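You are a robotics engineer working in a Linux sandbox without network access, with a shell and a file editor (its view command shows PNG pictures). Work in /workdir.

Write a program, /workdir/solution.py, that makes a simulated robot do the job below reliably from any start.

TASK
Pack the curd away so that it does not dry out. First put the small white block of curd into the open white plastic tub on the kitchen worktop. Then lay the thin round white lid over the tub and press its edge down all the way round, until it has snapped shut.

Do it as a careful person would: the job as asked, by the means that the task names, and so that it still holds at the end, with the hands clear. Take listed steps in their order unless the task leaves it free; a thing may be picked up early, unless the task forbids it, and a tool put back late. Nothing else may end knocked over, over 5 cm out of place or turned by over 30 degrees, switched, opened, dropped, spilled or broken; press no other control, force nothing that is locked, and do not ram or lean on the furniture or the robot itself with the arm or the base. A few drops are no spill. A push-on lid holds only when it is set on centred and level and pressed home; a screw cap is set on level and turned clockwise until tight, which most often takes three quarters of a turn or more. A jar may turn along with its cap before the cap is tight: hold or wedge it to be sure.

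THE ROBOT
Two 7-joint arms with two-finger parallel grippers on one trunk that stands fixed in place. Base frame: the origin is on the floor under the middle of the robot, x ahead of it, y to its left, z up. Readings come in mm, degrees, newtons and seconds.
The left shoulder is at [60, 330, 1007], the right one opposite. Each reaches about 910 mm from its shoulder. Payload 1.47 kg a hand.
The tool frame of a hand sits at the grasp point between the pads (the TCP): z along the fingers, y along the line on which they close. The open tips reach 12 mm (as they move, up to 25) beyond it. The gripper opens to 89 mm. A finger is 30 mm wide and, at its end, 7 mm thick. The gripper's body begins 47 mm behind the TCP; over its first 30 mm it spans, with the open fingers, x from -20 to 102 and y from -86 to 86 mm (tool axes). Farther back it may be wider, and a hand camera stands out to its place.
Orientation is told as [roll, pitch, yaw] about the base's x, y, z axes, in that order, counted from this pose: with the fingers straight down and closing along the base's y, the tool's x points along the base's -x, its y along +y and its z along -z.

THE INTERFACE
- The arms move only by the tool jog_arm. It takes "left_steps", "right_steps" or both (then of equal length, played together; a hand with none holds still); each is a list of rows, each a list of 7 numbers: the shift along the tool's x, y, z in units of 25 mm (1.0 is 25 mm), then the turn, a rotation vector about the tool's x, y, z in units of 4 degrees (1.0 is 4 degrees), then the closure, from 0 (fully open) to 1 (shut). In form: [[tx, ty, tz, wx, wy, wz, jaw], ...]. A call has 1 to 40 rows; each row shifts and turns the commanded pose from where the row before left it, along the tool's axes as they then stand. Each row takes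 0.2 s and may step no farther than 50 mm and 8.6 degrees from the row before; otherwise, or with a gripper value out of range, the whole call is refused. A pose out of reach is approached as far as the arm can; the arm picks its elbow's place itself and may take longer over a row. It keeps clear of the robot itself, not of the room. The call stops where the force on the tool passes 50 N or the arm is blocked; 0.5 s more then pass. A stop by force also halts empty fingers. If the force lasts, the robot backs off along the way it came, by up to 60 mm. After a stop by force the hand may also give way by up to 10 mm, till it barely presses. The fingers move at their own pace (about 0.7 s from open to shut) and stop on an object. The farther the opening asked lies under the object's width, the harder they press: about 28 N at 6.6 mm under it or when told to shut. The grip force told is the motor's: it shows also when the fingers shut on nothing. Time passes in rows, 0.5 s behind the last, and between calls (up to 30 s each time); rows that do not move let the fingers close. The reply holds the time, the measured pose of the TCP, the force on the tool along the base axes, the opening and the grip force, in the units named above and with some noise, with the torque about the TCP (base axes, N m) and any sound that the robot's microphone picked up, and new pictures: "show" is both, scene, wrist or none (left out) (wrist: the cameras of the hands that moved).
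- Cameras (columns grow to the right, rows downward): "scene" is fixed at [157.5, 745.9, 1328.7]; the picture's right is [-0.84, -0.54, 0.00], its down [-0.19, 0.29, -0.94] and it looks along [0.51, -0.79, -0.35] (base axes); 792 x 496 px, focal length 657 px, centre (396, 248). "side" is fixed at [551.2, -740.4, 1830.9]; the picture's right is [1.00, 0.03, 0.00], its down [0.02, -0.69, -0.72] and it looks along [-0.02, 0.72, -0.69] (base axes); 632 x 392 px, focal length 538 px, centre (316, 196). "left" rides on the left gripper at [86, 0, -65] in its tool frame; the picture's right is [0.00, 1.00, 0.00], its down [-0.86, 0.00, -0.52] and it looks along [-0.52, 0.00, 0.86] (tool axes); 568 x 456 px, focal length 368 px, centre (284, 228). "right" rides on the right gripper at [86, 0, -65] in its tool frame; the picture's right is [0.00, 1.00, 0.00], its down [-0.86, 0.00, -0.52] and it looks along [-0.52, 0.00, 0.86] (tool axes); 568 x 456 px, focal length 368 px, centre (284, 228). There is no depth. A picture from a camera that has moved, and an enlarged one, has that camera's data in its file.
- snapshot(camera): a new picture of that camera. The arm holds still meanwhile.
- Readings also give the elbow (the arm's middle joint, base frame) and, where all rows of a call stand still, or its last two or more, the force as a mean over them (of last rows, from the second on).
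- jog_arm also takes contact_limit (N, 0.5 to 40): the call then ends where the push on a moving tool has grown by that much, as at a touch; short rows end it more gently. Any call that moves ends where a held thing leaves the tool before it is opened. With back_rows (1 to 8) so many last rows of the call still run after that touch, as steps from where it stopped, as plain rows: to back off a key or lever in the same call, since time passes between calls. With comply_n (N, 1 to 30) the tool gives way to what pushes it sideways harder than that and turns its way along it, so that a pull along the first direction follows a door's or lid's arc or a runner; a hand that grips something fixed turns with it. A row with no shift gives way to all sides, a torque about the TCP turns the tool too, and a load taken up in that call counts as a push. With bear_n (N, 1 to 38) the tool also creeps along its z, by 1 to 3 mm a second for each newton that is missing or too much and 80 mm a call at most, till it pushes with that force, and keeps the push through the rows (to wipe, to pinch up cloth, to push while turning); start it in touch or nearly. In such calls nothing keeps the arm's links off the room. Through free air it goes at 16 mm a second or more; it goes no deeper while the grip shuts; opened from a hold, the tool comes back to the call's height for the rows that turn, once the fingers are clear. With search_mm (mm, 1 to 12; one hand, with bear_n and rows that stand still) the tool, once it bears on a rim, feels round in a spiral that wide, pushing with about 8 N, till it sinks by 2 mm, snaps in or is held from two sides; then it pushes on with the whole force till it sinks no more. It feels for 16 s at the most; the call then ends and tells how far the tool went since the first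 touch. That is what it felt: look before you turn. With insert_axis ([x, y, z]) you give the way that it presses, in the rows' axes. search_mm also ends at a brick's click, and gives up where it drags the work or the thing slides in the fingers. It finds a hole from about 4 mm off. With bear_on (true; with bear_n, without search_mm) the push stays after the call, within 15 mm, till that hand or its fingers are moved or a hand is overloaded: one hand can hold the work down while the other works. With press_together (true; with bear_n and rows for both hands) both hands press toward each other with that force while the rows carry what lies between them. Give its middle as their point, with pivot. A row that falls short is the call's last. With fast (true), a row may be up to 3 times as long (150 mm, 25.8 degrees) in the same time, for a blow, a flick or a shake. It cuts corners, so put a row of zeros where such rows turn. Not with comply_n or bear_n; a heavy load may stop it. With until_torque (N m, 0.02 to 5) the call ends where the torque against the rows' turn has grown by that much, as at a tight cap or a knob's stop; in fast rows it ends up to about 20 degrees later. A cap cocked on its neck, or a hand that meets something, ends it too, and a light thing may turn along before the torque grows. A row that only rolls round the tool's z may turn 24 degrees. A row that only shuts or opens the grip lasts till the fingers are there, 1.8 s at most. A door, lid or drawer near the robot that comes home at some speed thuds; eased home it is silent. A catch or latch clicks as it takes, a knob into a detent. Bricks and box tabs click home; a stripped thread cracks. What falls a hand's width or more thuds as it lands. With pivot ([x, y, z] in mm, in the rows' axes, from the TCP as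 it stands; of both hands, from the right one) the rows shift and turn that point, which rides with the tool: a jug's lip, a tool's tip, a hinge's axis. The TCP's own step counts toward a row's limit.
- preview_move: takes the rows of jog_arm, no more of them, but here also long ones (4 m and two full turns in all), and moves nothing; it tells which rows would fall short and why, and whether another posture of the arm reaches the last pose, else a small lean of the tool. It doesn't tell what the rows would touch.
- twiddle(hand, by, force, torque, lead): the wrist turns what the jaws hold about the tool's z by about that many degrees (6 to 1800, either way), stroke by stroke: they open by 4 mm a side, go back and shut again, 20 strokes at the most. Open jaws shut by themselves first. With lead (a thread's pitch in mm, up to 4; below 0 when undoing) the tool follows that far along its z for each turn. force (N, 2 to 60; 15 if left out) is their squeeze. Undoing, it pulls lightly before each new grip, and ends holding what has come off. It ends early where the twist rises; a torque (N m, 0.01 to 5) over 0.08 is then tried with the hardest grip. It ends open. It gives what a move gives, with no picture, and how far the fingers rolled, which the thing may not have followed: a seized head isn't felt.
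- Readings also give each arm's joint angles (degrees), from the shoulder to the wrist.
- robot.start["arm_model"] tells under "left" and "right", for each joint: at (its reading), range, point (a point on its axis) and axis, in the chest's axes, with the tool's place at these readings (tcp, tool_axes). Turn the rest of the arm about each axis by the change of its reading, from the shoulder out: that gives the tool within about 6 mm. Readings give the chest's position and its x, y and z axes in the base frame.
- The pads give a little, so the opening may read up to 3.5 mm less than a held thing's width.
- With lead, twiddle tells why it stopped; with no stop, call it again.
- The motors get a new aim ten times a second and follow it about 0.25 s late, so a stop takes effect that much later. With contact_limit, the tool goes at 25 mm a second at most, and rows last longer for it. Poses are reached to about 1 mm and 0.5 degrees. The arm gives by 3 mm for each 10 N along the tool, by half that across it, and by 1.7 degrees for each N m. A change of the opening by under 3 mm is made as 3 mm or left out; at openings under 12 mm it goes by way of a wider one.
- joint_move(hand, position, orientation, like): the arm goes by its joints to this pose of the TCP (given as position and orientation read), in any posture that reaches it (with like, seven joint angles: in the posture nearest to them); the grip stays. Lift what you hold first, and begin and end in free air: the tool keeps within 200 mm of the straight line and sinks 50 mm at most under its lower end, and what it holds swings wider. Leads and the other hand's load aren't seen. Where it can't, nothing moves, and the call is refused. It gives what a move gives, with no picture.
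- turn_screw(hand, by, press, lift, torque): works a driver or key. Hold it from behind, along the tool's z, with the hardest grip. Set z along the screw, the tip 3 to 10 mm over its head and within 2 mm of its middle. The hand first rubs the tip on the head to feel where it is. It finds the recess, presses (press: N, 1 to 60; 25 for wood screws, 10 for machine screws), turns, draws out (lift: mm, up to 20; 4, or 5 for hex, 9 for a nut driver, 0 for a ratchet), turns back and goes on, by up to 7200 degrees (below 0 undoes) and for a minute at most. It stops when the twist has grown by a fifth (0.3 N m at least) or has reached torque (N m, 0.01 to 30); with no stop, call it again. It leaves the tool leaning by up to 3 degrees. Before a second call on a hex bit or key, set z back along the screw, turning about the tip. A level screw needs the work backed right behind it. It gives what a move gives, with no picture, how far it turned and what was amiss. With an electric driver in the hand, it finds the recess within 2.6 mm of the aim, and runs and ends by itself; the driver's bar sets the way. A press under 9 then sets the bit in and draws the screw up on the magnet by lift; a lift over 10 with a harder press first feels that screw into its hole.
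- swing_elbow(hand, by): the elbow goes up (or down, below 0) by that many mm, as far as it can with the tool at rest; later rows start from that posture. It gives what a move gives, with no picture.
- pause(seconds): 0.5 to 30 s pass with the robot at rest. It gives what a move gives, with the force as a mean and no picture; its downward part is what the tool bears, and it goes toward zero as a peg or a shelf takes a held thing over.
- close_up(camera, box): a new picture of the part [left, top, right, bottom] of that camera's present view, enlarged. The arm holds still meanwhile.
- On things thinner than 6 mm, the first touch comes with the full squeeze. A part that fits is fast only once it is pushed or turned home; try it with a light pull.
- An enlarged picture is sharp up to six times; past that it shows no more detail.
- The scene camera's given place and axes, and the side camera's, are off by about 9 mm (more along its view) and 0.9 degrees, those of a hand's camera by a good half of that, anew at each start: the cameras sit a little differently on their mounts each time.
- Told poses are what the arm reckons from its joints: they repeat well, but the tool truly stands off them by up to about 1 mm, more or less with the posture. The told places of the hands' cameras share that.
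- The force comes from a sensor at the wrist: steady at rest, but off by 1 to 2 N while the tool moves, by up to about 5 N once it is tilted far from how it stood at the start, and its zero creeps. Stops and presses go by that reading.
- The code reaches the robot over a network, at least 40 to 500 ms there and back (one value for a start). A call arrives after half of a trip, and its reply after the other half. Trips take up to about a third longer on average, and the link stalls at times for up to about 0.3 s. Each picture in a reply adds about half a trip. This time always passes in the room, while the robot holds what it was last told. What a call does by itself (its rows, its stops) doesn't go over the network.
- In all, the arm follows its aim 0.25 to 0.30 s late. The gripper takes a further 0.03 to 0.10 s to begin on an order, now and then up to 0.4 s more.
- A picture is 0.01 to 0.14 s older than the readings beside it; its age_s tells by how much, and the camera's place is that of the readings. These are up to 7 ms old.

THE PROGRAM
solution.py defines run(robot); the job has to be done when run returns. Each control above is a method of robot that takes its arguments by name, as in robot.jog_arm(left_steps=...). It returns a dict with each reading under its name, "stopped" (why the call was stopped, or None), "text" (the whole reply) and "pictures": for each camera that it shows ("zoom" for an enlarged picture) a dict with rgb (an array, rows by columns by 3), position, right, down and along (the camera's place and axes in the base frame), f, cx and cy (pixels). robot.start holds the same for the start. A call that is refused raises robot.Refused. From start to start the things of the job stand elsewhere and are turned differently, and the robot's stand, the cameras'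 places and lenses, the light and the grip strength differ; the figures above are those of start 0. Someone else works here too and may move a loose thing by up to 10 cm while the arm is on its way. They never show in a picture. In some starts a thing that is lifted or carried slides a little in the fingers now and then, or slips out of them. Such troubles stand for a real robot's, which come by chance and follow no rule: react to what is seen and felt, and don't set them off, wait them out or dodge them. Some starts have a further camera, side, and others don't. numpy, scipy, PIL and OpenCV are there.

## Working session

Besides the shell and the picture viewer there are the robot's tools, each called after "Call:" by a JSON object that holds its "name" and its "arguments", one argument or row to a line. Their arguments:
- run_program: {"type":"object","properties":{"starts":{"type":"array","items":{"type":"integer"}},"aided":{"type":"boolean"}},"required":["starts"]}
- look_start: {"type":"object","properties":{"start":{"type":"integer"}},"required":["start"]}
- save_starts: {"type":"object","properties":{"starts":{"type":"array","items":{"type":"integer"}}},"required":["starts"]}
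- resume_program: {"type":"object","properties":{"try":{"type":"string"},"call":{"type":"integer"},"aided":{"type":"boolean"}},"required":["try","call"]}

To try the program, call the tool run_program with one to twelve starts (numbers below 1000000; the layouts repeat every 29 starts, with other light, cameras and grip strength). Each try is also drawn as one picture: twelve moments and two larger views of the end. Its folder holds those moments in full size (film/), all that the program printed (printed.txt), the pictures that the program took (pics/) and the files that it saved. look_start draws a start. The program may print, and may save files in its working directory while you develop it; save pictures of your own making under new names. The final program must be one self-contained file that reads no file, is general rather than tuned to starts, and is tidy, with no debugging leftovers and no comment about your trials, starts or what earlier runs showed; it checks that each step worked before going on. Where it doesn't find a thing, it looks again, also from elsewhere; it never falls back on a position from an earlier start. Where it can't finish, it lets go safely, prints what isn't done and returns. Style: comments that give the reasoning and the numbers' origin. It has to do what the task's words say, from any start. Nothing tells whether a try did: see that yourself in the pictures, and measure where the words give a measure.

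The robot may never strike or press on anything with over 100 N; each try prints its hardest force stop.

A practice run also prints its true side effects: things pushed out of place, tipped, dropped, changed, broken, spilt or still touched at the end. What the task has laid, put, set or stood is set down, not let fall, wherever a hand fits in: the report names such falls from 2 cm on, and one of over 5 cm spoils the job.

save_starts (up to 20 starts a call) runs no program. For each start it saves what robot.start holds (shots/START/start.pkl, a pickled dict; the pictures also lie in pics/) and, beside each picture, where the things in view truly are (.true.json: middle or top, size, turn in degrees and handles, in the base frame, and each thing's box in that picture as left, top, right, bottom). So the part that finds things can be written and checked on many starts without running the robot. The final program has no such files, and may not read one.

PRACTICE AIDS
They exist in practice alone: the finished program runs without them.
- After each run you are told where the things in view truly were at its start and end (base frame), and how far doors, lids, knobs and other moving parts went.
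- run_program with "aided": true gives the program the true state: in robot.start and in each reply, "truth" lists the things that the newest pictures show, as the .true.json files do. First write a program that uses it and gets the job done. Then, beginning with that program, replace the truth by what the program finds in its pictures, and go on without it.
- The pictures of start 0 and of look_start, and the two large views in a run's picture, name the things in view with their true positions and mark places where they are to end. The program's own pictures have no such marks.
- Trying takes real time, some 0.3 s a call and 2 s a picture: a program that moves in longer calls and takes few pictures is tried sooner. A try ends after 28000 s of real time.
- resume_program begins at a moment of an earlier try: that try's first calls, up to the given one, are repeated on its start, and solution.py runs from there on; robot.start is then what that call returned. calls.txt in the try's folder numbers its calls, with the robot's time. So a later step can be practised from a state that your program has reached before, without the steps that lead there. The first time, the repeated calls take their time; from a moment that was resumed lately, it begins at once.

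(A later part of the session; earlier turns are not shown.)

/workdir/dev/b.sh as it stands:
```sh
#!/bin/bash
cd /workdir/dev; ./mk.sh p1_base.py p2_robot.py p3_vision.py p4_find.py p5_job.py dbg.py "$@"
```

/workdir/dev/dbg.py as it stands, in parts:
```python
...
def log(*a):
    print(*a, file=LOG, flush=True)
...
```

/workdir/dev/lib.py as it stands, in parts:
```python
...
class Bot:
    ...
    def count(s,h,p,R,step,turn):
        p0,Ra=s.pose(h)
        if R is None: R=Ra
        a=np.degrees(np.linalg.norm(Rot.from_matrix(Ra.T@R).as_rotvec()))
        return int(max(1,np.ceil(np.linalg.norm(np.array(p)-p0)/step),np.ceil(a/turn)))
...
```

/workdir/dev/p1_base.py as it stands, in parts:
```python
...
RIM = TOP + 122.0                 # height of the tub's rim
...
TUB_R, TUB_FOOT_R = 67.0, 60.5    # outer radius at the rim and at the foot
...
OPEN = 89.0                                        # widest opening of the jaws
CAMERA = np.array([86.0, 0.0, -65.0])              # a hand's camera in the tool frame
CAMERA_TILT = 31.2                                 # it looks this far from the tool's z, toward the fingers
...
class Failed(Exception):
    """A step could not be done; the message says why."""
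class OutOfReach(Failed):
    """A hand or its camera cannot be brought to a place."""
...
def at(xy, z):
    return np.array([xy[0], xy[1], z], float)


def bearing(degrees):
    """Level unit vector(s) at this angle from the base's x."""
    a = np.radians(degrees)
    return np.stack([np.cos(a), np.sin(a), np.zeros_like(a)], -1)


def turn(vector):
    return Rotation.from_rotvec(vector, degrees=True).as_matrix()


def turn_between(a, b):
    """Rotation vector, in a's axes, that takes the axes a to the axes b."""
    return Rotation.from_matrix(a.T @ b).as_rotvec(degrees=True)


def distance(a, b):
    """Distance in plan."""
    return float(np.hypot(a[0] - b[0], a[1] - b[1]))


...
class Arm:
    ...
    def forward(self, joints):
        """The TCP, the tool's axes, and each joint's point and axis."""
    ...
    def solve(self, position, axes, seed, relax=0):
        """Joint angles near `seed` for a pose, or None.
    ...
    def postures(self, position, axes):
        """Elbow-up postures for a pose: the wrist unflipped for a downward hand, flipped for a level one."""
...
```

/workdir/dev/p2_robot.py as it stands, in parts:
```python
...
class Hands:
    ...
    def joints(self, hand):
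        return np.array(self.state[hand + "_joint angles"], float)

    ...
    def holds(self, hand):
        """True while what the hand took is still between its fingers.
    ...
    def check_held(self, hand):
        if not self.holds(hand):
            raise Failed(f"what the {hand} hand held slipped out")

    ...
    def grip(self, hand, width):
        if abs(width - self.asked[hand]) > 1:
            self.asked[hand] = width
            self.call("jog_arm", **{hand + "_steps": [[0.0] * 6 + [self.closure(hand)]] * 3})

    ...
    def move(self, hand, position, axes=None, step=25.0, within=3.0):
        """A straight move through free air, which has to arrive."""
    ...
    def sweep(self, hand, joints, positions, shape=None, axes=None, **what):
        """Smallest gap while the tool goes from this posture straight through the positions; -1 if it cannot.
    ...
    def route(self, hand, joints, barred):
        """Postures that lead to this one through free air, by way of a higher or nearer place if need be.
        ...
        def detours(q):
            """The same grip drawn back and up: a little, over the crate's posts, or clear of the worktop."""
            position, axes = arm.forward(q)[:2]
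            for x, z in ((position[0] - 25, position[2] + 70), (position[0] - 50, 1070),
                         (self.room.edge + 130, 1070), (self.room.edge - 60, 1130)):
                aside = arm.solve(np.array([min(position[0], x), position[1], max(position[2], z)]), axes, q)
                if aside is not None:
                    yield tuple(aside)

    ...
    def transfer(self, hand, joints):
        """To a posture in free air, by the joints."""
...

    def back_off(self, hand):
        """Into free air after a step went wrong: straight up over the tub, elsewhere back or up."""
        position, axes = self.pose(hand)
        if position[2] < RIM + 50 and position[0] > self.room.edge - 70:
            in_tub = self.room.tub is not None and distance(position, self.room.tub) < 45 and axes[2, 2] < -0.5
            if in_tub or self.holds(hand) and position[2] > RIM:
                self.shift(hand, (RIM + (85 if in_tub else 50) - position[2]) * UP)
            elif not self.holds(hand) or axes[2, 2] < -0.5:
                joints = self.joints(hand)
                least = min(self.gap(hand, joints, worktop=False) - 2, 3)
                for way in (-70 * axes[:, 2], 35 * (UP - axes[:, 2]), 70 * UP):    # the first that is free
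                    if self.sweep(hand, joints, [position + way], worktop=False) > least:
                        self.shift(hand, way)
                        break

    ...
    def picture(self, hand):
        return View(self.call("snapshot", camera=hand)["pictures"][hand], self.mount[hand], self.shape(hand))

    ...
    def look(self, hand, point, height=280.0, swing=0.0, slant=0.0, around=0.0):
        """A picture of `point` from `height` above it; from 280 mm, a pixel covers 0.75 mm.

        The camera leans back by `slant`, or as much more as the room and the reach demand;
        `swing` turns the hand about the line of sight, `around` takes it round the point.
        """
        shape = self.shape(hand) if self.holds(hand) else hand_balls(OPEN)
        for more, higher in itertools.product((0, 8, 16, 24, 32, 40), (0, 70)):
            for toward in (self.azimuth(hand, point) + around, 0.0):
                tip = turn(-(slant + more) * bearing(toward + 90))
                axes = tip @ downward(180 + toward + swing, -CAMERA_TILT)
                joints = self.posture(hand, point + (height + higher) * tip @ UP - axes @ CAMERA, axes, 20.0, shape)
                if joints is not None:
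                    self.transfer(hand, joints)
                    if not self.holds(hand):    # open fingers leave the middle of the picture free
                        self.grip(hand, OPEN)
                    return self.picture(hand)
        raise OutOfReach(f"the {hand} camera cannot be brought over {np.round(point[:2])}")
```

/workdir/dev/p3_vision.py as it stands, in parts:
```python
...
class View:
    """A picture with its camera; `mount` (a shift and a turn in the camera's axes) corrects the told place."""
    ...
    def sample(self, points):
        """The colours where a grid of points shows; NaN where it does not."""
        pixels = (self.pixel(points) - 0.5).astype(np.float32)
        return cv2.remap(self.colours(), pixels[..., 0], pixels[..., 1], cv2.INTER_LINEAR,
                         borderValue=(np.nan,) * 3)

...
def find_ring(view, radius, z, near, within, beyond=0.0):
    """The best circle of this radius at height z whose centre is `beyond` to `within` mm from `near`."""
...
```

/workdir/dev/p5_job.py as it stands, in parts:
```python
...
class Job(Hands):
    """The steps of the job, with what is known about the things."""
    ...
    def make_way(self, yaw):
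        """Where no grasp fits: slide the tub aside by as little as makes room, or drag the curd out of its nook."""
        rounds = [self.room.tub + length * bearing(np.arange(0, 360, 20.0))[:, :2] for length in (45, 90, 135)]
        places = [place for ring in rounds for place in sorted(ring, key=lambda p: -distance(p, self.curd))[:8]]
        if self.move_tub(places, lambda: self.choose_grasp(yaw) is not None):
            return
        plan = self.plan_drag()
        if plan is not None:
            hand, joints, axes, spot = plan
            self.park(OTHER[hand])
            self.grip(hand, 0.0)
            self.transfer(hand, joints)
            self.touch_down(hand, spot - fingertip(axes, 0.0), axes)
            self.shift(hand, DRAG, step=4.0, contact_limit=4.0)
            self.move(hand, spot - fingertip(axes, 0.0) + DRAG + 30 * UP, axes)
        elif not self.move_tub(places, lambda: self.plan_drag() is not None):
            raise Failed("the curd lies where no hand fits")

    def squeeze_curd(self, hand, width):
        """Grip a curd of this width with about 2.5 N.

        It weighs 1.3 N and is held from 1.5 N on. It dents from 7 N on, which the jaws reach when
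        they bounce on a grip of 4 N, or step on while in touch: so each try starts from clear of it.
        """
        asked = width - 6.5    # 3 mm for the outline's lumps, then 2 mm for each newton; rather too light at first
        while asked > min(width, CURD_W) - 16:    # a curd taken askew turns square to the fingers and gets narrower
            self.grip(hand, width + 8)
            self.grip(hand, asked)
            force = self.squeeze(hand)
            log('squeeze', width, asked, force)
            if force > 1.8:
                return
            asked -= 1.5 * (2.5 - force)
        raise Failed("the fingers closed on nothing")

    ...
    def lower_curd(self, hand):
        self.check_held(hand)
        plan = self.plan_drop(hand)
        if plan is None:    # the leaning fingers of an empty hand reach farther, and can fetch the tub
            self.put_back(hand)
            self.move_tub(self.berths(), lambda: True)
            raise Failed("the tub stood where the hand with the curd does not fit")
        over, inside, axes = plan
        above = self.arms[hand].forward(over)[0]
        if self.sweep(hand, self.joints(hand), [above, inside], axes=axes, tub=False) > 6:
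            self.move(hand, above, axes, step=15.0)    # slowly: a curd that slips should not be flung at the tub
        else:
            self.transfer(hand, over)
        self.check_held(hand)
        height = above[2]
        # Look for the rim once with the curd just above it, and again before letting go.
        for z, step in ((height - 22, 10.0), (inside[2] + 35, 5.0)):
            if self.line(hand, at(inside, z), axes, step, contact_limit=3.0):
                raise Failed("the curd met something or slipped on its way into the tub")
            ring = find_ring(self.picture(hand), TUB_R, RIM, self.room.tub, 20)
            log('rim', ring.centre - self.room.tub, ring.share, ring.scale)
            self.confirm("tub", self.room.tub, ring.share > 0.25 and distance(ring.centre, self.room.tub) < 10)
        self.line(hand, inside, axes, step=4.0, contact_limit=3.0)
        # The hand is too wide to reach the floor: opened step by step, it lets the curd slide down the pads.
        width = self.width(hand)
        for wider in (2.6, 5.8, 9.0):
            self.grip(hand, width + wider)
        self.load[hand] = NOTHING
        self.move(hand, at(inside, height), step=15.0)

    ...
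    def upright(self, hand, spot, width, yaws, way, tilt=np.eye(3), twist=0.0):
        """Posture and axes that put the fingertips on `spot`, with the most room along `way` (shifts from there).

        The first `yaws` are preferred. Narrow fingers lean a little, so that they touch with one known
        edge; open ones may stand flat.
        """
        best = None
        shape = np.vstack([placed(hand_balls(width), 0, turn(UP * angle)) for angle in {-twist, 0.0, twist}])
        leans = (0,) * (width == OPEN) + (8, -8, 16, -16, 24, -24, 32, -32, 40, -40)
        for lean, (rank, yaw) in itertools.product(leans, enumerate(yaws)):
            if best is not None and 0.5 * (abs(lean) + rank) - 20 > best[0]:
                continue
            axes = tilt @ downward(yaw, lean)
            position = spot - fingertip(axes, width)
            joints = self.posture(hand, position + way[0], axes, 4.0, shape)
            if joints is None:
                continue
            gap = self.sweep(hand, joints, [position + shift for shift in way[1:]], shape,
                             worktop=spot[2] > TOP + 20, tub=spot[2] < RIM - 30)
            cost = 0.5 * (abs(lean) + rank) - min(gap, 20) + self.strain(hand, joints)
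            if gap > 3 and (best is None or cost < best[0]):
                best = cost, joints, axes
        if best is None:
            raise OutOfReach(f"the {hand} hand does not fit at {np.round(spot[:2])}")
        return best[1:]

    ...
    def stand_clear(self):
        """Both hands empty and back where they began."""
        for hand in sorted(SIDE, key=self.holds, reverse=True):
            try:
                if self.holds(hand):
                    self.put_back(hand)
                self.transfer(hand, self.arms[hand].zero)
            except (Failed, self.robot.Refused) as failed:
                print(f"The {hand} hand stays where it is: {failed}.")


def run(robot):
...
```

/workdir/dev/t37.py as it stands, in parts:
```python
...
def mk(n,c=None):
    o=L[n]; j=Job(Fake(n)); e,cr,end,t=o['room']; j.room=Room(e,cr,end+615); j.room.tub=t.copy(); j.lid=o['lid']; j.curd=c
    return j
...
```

View /tmp/a.png

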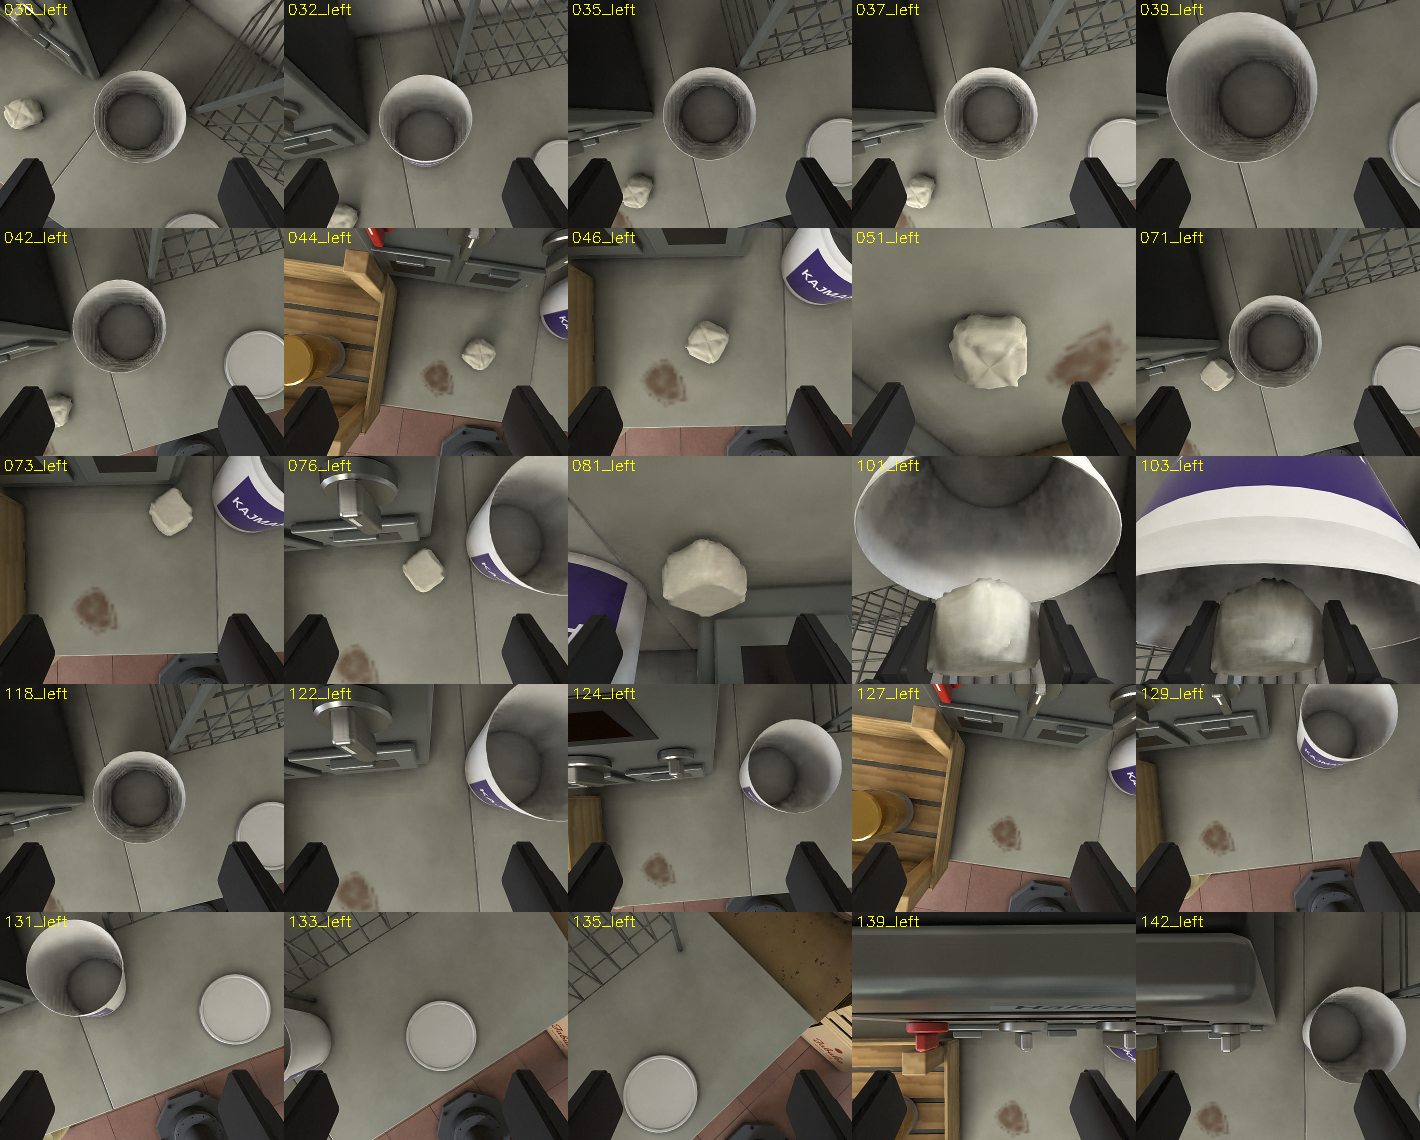

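```bash
cd /workdir/dev; cat tl.py | head -40; cat > t53.py <<'E'
from t37 import *
import json
p=json.load(open('../runs/095_start3094/pics/103_left.json'))
told=np.array([p['right'],p['down'],p['along']]); sight=turn([0,-CAMERA_TILT,0])@turn([0,0,90])
axes=told.T@sight.T; pos=np.array(p['position'])-axes@CAMERA
print('camera',np.round(p['position']),'tcp',pos.round(),'z',axes[:,2].round(2),'x',axes[:,0].round(2))
j=mk(20); j.room.tub=np.array([821.,145]); up=at(pos,RIM+85)
arm=j.arms['left']; q=arm.postures(up,axes)[0]; print(q.round(),'edge',j.room.edge)
load=np.array([[a,b,12,20.] for a in(-8,8) for b in(-8,8)]); j.load['left']=load
j.joints=lambda h:q; j.holds=lambda h:True; j.width=lambda h:47.
def tr(hand,joints):
    r=j.route(hand,joints,[]); a=q
    for s in r:
        s=np.array(s); print('leg',[arm.forward(x)[0].round().tolist() for x in np.linspace(a,s,4)][1:]); a=s
    e,ax=arm.forward(joints)[:2]; print('straight',j.sweep(hand,q,[e],axes=ax),'turn',np.linalg.norm(turn_between(axes,ax)).round())
j.transfer=tr; j.picture=lambda h:None
j.look('left',at(j.room.tub,RIM))
E
python3 t53.py; cat > t54.py <<'E'
from tl import *
import glob
R=[]
for f in sorted(glob.glob('../runs/0[6-9]*/v*.pkl')):
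    if int(f.split('/')[2][:3])<62: continue
    d=pickle.load(open(f,'rb'))
    if 'lower_curd' not in d['who']: continue
    v=View(d['picture'],d['mount'],d['shape']); tub=d['room'][3]
    pts=at(tub,RIM)+TUB_R*bearing(np.arange(0,360,3.))
    vis=np.isfinite(v.sample(pts[None])[0,:,0]).mean()
    r=find_ring(v,TUB_R,RIM,tub,20)
    R.append((round(v.position[2]-RIM),round(vis,2),round(r.share,2),round(distance(r.centre,tub),1),f[8:]))
pickle.dump(R,open('/tmp/rim.pkl','wb'))
R.sort(); print(len(R)); print('lowest cameras'); [print(r) for r in R[:10]]
print('failed or weak'); [print(r) for r in R if r[2]<0.33 or r[3]>6]
E
timeout 550 python3 t54.py
```

```text
import pickle,glob,sys,time
src=''.join(open('/workdir/dev/'+f).read() for f in ('p1_base.py','p2_robot.py','p3_vision.py','p4_find.py','p5_job.py'))
exec(src)
def load(d): return [pickle.load(open(f,'rb')) for f in sorted(glob.glob('/workdir/runs/%s/v*.pkl'%d))]
def vw(v,mount=None): return View(v['picture'],v['mount'] if mount is None else mount,v['shape'])
def rm(v):
    r=Room(v['room'][0],v['room'][1],v['room'][2]+615); r.tub=v['room'][3]; return r
np.set_printoptions(precision=2,suppress=True,linewidth=200)
class Fake:
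    Refused=KeyError
    def __init__(s,n): s.start=pickle.load(open('/workdir/shots/%d/start.pkl'%n,'rb'))
camera [726. 190. 975.] tcp [822. 143. 957.] z [ 0.42 -0.21 -0.88] x [-0.79  0.39 -0.47]
[ 18.  51. -15.  41.  21.  63. 159.] edge 574.25
leg [[814.0, 143.0, 1061.0], [806.0, 143.0, 1084.0], [796.0, 143.0, 1107.0]]
leg [[795.0, 155.0, 1114.0], [790.0, 159.0, 1122.0], [782.0, 154.0, 1132.0]]
straight 6.892369284333014 turn 169.0
155
lowest cameras
(12, np.float64(0.34), 0.34, 7.6, '079_start1025/v059.pkl')
(18, np.float64(0.38), 0.38, 2.2, '082_start1025/v094.pkl')
(19, np.float64(0.47), 0.48, 13.8, '072_start2011/v044.pkl')
(31, np.float64(0.39), 0.41, 2.1, '092_start3070/v068.pkl')
(38, np.float64(0.32), 0.36, 1.7, '092_start3068/v066.pkl')
(38, np.float64(0.66), 0.64, 2.0, '062_start1010/v087.pkl')
(39, np.float64(0.35), 0.39, 0.9, '092_start3064/v077.pkl')
(39, np.float64(0.53), 0.57, 4.2, '071_start1032/v050.pkl')
(39, np.float64(0.65), 0.61, 1.1, '091_start3063/v050.pkl')
(41, np.float64(0.58), 0.57, 1.5, '062_start1011/v073.pkl')
failed or weak
(12, np.float64(0.34), 0.34, 7.6, '079_start1025/v059.pkl')
(19, np.float64(0.47), 0.48, 13.8, '072_start2011/v044.pkl')
(55, np.float64(0.74), 0.21, 26.2, '071_start1025/v052.pkl')
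(64, np.float64(0.77), 0.74, 6.3, '072_start2011/v042.pkl')
(102, np.float64(0.61), 0.26, 15.9, '079_start1020/v059.pkl')
(116, np.float64(0.62), 0.28, 15.5, '065_start1022/v043.pkl')
```

```bash
cd /workdir; cat > /tmp/sl.py <<'E'
import glob,re,numpy as np
rows=[]
for f in sorted(glob.glob('/workdir/runs/0[6-9]*/log.txt')):
    if int(f.split('/')[3][:3])<62: continue
    L=open(f).read().split('\n'); k=0; i=0
    idx=[i for i,l in enumerate(L) if l.startswith('squeeze')]
    for n,i in enumerate(idx):
        nxt=next((l for l in L[i+1:] if re.match(r'\d+ ',l)),'')
        if 'squeeze_curd' in nxt: continue
        force=float(L[i].split()[3]); seq=[]; end='?'
        for l in L[i+1:]:
            m=re.match(r'(\d+) (\S+) \w t(\d+) p (\S+) o \S+ F (\S+) w (\S+) ff (\S+)',l)
            if not m: continue
            if 'lower_curd>grip' in m[2]: end='ok'; break
            if 'snapshot' in m[2] or 'picture' in m[2]: continue
            if 'squeeze_curd' in m[2] or 'draw_lid' in m[2]: break
            seq.append(float(m[7]))
            if float(m[7])<0.6: end='SLIP@'+m[2].split('>')[0]+':z'+m[4].split(',')[2]; break
        rows.append((f.split('/')[3],k,round(force,2),end,seq[:7])); k+=1
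for r in rows:
    if r[3]!='ok' or r[1]>0: print(r)
F=np.array([r[2] for r in rows if r[1]==0]); S=np.array([r[3]!='ok' for r in rows if r[1]==0])
for lo,hi in((0,2.1),(2.1,2.5),(2.5,3),(3,3.5),(3.5,9)):
    m=(F>=lo)&(F<hi); print(lo,hi,m.sum(),S[m].sum())
E
python3 /tmp/sl.py
```

```text
('062_start1007', 0, 2.7, 'SLIP@take_curd:z970.2', [2.4, 0.1])
('062_start1007', 1, 3.2, 'ok', [2.8, 2.6, 3.0, 2.7, 2.6, 3.3])
('062_start1010', 0, 2.6, 'SLIP@lower_curd:z1019.5', [2.2, 2.6, 0.0])
('062_start1010', 1, 3.2, 'ok', [4.2, 2.8, 2.6, 2.6, 2.4, 2.9, 2.8])
('062_start1011', 0, 3.0, 'SLIP@lower_curd:z1020.7', [2.0, 2.4, 0.0])
('062_start1011', 1, 2.0, 'ok', [1.6, 1.4, 1.9, 1.9, 1.8, 1.8])
('062_start1012', 0, 2.2, 'SLIP@pack_curd:z1006.0', [2.0, 1.6, 1.4, 0.0])
('065_start1019', 0, 2.0, 'SLIP@take_curd:z961.9', [1.9, 0.0])
('065_start1019', 1, 2.3, 'ok', [1.2, 1.6, 1.6, 1.6, 2.4, 1.7])
('065_start1021', 0, 0.6, 'SLIP@back_off:z921.8', [0.0])
('065_start1021', 1, 0.3, 'SLIP@back_off:z921.9', [0.0])
('065_start1021', 2, 0.2, 'SLIP@back_off:z921.4', [0.2])
('065_start1021', 3, 0.7, 'SLIP@back_off:z921.9', [0.0])
('065_start1021', 4, 0.6, 'SLIP@back_off:z922.3', [0.1])
('065_start1021', 5, 0.1, 'SLIP@back_off:z922.0', [0.1])
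('065_start1021', 6, 0.1, 'SLIP@back_off:z921.8', [0.0])
('065_start1021', 7, 0.0, 'SLIP@back_off:z921.1', [0.2])
('065_start1024', 0, 0.0, 'SLIP@take_curd:z1021.4', [1.1, 0.9, 0.1])
('065_start1024', 1, 2.5, 'ok', [1.8, 2.0, 1.8, 1.9, 2.4, 1.5, 1.9])
('069_start3001', 0, 2.57, 'SLIP@take_curd:z1002.8', [2.3, 0.0])
('069_start3001', 1, 2.17, 'SLIP@pack_curd:z1000.1', [1.9, 1.6, 0.9, 0.5])
('071_start1021', 0, 1.7, 'SLIP@take_curd:z1020.2', [1.4, 1.2, 0.1])
('071_start1021', 1, 1.7, 'ok', [1.1, 1.0, 1.2, 1.3, 1.2, 1.2, 1.4])
('071_start1026', 0, 2.5, 'SLIP@take_curd:z1019.2', [2.3, 0.1])
('071_start1026', 1, 2.37, 'ok', [2.1, 2.3, 1.8, 2.4, 2.2, 1.9])
('071_start1027', 0, 2.17, 'SLIP@lower_curd:z1020.5', [1.4, 1.4, 0.1])
('071_start1027', 1, 2.17, 'ok', [0.7, 1.7, 1.4, 1.5, 1.6, 1.4, 1.4])
('071_start1032', 0, 1.67, 'SLIP@pack_curd:z953.8', [1.7, 1.2, 1.5, 1.1, 1.0, 0.2])
('079_start1024', 0, 1.97, 'SLIP@take_curd:z1021.4', [1.4, 1.3, 0.1])
('079_start1024', 1, 2.33, 'SLIP@lower_curd:z1019.9', [2.5, 2.0, 0.0])
('079_start1024', 2, 1.83, 'SLIP@take_curd:z968.4', [1.8, 0.1])
('079_start1024', 3, 2.2, 'SLIP@take_curd:z955.2', [2.1, 0.0])
('079_start1024', 4, 2.23, 'SLIP@pack_curd:z1001.6', [1.5, 1.9, 2.0, 1.4, 0.5])
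('082_start1006', 0, 2.03, 'SLIP@lower_curd:z864.0', [1.5, 1.2, 1.6, 1.4, 1.8, 1.8, 0.0])
('082_start1006', 1, 2.17, 'SLIP@take_curd:z1016.0', [2.1, 0.0])
('082_start1006', 2, 2.37, 'ok', [1.5, 1.3, 1.9, 1.7, 1.4, 1.8])
('082_start1020', 0, 2.1, 'SLIP@lower_curd:z865.9', [2.2, 2.0, 1.7, 1.7, 2.0, 0.1])
('082_start1020', 1, 2.07, 'ok', [1.7, 1.9, 1.4, 1.9, 0.8, 1.2])
('082_start1025', 0, 2.2, 'SLIP@lower_curd:z863.4', [1.3, 1.7, 1.8, 1.6, 2.6, 0.1])
('082_start1025', 1, 2.03, 'ok', [1.2, 1.4, 1.9, 1.5, 2.1, 2.1])
('082_start3015', 0, 2.13, 'SLIP@lower_curd:z866.8', [1.1, 2.2, 1.4, 1.2, 0.1])
('082_start3015', 1, 2.03, 'ok', [1.1, 1.5, 1.5, 1.2, 1.7, 1.5])
('092_start3062', 0, 3.03, 'SLIP@take_curd:z877.6', [0.5])
('092_start3062', 1, 2.8, 'ok', [1.2, 1.9, 2.7, 2.1, 2.2, 2.6])
('092_start3064', 0, 3.8, 'SLIP@take_curd:z1021.5', [3.3, 0.0])
('092_start3064', 1, 3.57, 'ok', [2.6, 2.4, 1.9, 2.1, 2.4, 2.5])
0 2.1 21 7
2.1 2.5 23 5
2.5 3 18 4
3 3.5 8 2
3.5 9 7 1
```

```bash
cd /workdir; cat > /tmp/sq.py <<'E'
import glob,re,numpy as np
P=[];G=[]
for f in sorted(glob.glob('/workdir/runs/0[6-9]*/log.txt')):
    if int(f.split('/')[3][:3])<62 or '065_start1021' in f: continue
    L=open(f).read().split('\n'); prev=None
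    for i,l in enumerate(L):
        if l.startswith('squeeze'):
            g=next(x for x in L[i::-1] if 'squeeze_curd>grip' in x)
            w=float(re.search(r' w (\S+) ',g)[1]); W,a,F=map(float,l.split()[1:4])
            G.append((W,a,w,F))
            if prev and abs(prev[0]-W)<1e-6: P.append((*prev,a,w,F))
            prev=(W,a,w,F)
            if F>3.3: print(f.split('/')[3],round(W-a,1),'e %.1f'%(w-a),round(F,2))
G=np.array(G);P=np.array(P); e=G[:,2]-G[:,1]
print(len(G),'e mean %.2f sd %.2f'%(e.mean(),e.std()),np.percentile(e,[2,10,50,90,98]).round(2))
print('e vs F',np.polyfit(G[:,3],e,1).round(2))
P=P[P[:,3]>0.5]; dF=P[:,6]-P[:,3]
for name,d in(('asked',P[:,1]-P[:,4]),('actual',P[:,2]-P[:,5]),('first actual, new asked',P[:,2]-P[:,4])):
    c=np.polyfit(d,dF,1); print(name,len(P),c.round(2),'rest sd %.2f'%(dF-np.polyval(c,d)).std())
print('corr e1 e2 %.2f'%np.corrcoef(P[:,2]-P[:,1],P[:,5]-P[:,4])[0,1])
for p in P[np.argsort(-dF+0.47*(P[:,1]-P[:,4]))][:8]: print(p.round(1))
E
python3 /tmp/sq.py
```

```text
062_start1005 8.0 e -0.8 4.2
071_start1029 8.0 e -2.0 4.2
071_start1030 8.0 e -0.9 5.0
072_start2018 8.0 e -0.7 3.43
086_start3051 7.6 e -1.9 3.77
092_start3064 8.4 e -0.8 3.8
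092_start3064 8.2 e -2.1 3.57
092_start3068 10.0 e 0.4 3.4
092_start3070 9.4 e 1.2 3.5
092_start3071 8.6 e -1.2 3.87
164 e mean 0.44 sd 0.83 [-1.84 -0.52  0.54  1.14  1.81]
e vs F [-0.16  0.76]
asked 63 [ 0.51 -0.05] rest sd 0.50
actual 63 [0.12 0.62] rest sd 0.56
first actual, new asked 63 [0.08 0.64] rest sd 0.58
corr e1 e2 0.17
[56.7 50.2 50.9  1.8 49.1 47.2  3.8]
[55.9 49.4 49.6  1.6 47.3 46.1  3.9]
[53.7 47.2 47.6  1.7 45.3 44.5  3.8]
[60.8 54.3 53.3  1.8 52.5 50.4  3.6]
[61.9 53.8 55.2  2.1 52.5 53.7  3.5]
[55.9 47.7 48.4  1.9 46.  46.4  3.4]
[56.5 48.5 48.7  1.1 46.8 48.1  2.5]
[57.4 50.9 51.2  1.7 49.7 48.8  2.9]
```

```bash
cd /workdir/dev; for f in p2_robot.py p5_job.py; do cp $f old/${f%.py}_e.py; done; grep -n "def route\|def transfer\|def look\|def back_off" p*.py; python3 - <<'E'
def edit(p,pairs):
    s=open(p).read()
    for a,b in pairs:
        assert s.count(a)==1,(p,a)
        s=s.replace(a,b)
    open(p,'w').write(s)
edit('p2_robot.py',[
('''            position, axes = arm.forward(q)[:2]
            for x, z in ((position[0] - 25,''','''            position, axes = arm.forward(q)[:2]
            # What is held stays well over the worktop, so that it does not fall to the floor if it slips.
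            front = self.room.edge + 70 - axes[0] @ self.load[hand][:, :3].mean(0) if self.holds(hand) else 0.0
            for x, z in ((position[0] - 25,'''),
('''                aside = arm.solve(np.array([min(position[0], x), position[1], max(position[2], z)]), axes, q)
''','''                place = np.array([min(position[0], max(x, front)), position[1], max(position[2], z)])
                aside = arm.solve(place, axes, q)
'''),
('''    def back_off(self, hand):''','''    def carry(self, hand, joints, margin, onward=(), **what):
        """To this posture with a load: slowly and straight, so that what slips is not flung; else by the joints.

        The straight way counts as free if it keeps `margin` from the room, `onward` positions included.
        """
        position, axes = self.arms[hand].forward(joints)[:2]
        if self.sweep(hand, self.joints(hand), [position, *onward], axes=axes, **what) > margin:
            self.move(hand, position, axes, step=15.0)
        else:
            self.transfer(hand, joints)

    def back_off(self, hand):'''),
('''                    self.transfer(hand, joints)
                    if not self.holds(hand):    # open fingers leave the middle of the picture free
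                        self.grip(hand, OPEN)
''','''                    if self.holds(hand):
                        self.carry(hand, joints, 6.0)
                    else:
                        self.transfer(hand, joints)
                    if not self.holds(hand):    # open fingers leave the middle of the picture free
                        self.grip(hand, OPEN)
'''),
])
edit('p5_job.py',[
('''        """Grip a curd of this width with about 2.5 N.

        It weighs 1.3 N and is held from 1.5 N on. It dents from 7 N on, which the jaws reach when
        they bounce on a grip of 4 N, or step on while in touch: so each try starts from clear of it.
''','''        """Grip a curd of this width with 2.3 to 3.5 N.

        It weighs 1.3 N and is held from 1.5 N on, and the grip eases by 0.6 N once it hangs. It dents
        from 7 N on, which the jaws reach when they bounce on a grip of over 4 N, or step on while in
        touch: so each try starts from clear of it, and the steps are small.
'''),
('if force > 1.8:','if force > 2.3:'),
('asked -= 1.5 * (2.5 - force)','asked -= 1.5 * (2.7 - force)'),
('''        above = self.arms[hand].forward(over)[0]
        if self.sweep(hand, self.joints(hand), [above, inside], axes=axes, tub=False) > 6:
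            self.move(hand, above, axes, step=15.0)    # slowly: a curd that slips should not be flung at the tub
        else:
            self.transfer(hand, over)
        self.check_held(hand)
        height = above[2]
        # Look for the rim once with the curd just above it, and again before letting go.
        for z, step in ((height - 22, 10.0), (inside[2] + 35, 5.0)):
''','''        self.carry(hand, over, 6.0, [inside], tub=False)
        self.check_held(hand)
        height = self.arms[hand].forward(over)[0][2]
        # Look for the rim once with the curd just above it, and again before letting go. From less
        # than 45 mm above it, a camera sees the rim too much edge-on to tell its place.
        lowest = RIM + 45 - axes[2] @ CAMERA
        for z, step in ((max(height - 22, lowest), 10.0), (max(inside[2] + 35, lowest), 5.0)):
'''),
])
E
grep -n "def lower_curd" -A36 p5_job.py | cut -c1-140; grep -n "self.carry\|def carry\| carry" p*.py
```

```text
p2_robot.py:157:    def route(self, hand, joints, barred):
p2_robot.py:192:    def transfer(self, hand, joints):
p2_robot.py:215:    def back_off(self, hand):
p2_robot.py:243:    def look(self, hand, point, height=280.0, swing=0.0, slant=0.0, around=0.0):
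356:    def lower_curd(self, hand):
357-        self.check_held(hand)
358-        plan = self.plan_drop(hand)
359-        if plan is None:    # the leaning fingers of an empty hand reach farther, and can fetch the tub
360-            self.put_back(hand)
361-            self.move_tub(self.berths(), lambda: True)
362-            raise Failed("the tub stood where the hand with the curd does not fit")
363-        over, inside, axes = plan
364-        self.carry(hand, over, 6.0, [inside], tub=False)
365-        self.check_held(hand)
366-        height = self.arms[hand].forward(over)[0][2]
367-        # Look for the rim once with the curd just above it, and again before letting go. From less
368-        # than 45 mm above it, a camera sees the rim too much edge-on to tell its place.
369-        lowest = RIM + 45 - axes[2] @ CAMERA
370-        for z, step in ((max(height - 22, lowest), 10.0), (max(inside[2] + 35, lowest), 5.0)):
371-            if self.line(hand, at(inside, z), axes, step, contact_limit=3.0):
372-                raise Failed("the curd met something or slipped on its way into the tub")
373-            ring = find_ring(self.picture(hand), TUB_R, RIM, self.room.tub, 20)
374-            log('rim', ring.centre - self.room.tub, ring.share, ring.scale)
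375-            self.confirm("tub", self.room.tub, ring.share > 0.25 and distance(ring.centre, self.room.tub) < 10)
376-        self.line(hand, inside, axes, step=4.0, contact_limit=3.0)
377-        # The hand is too wide to reach the floor: opened step by step, it lets the curd slide down the pads.
378-        width = self.width(hand)
379-        for wider in (2.6, 5.8, 9.0):
380-            self.grip(hand, width + wider)
381-        self.load[hand] = NOTHING
382-        self.move(hand, at(inside, height), step=15.0)
383-
384-    def pack_curd(self):
385-        """One try at the first step. True once the curd is seen in the tub."""
386-        hand = next((hand for hand in SIDE if self.holds(hand)), None)
387-        ring = self.locate_tub(hand or "left")
388-        log('relief', floor_relief(ring.view, ring.centre), is_covered(ring.view, ring.centre), self.room.tub - self.home)
389-        if hand is not None:
390-            self.lower_curd(hand)
391-        elif self.taken_at and floor_relief(ring.view, ring.centre) > 0.037:
392-            self.curd = None
p2_robot.py:218:    def carry(self, hand, joints, margin, onward=(), **what):
p2_robot.py:271:                        self.carry(hand, joints, 6.0)
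p5_job.py:364:        self.carry(hand, over, 6.0, [inside], tub=False)
p5_job.py:472:        shape, carrying = hand_balls(35.0), np.vstack([hand_balls(LID_H), lid_balls(PINCHED)])
p5_job.py:491:                top = arm.solve(lift[-1], axes, start) if self.sweep("right", start, lift[1:], carrying) > 5 else None
p5_job.py:492:                if top is None or upturned and min(self.gap("right", q, carrying) for q in arm.roll(top)) <= 20:
```

```bash
cd /workdir/dev; python3 - <<'E'
s=open('p2_robot.py').read()
a=s[s.index('                if joints is not None:\n                    if self.holds(hand):'):s.index('        raise OutOfReach(f"the {hand} camera cannot')]
b='''                if joints is None:
                    continue
                if self.holds(hand):
                    self.carry(hand, joints, 10.0)
                else:
                    self.transfer(hand, joints)
                    self.grip(hand, OPEN)    # open fingers leave the middle of the picture free
                return self.picture(hand)
'''
print(a); open('p2_robot.py','w').write(s.replace(a,b))
E
cat > firm.py <<'E'
# many squeezes per grasp, and one false tub alarm: practice only
_sq = Job.squeeze_curd
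def _many(self, hand, width):
    for _ in range(1 if self.taken_at else 8):
        _sq(self, hand, width)
        log('final')
Job.squeeze_curd = _many
_cf = Job.confirm
_K = [0]
def _doubt(self, what, place, seen):
    if what == 'tub':
        _K[0] += 1
        if _K[0] == 2: raise Failed('injected doubt')
    _cf(self, what, place, seen)
Job.confirm = _doubt
Job.close_tub = lambda self: True
E
./b.sh firm.py
```

```text
                if joints is not None:
                    if self.holds(hand):
                        self.carry(hand, joints, 6.0)
                    else:
                        self.transfer(hand, joints)
                    if not self.holds(hand):    # open fingers leave the middle of the picture free
                        self.grip(hand, OPEN)
                    return self.picture(hand)
```

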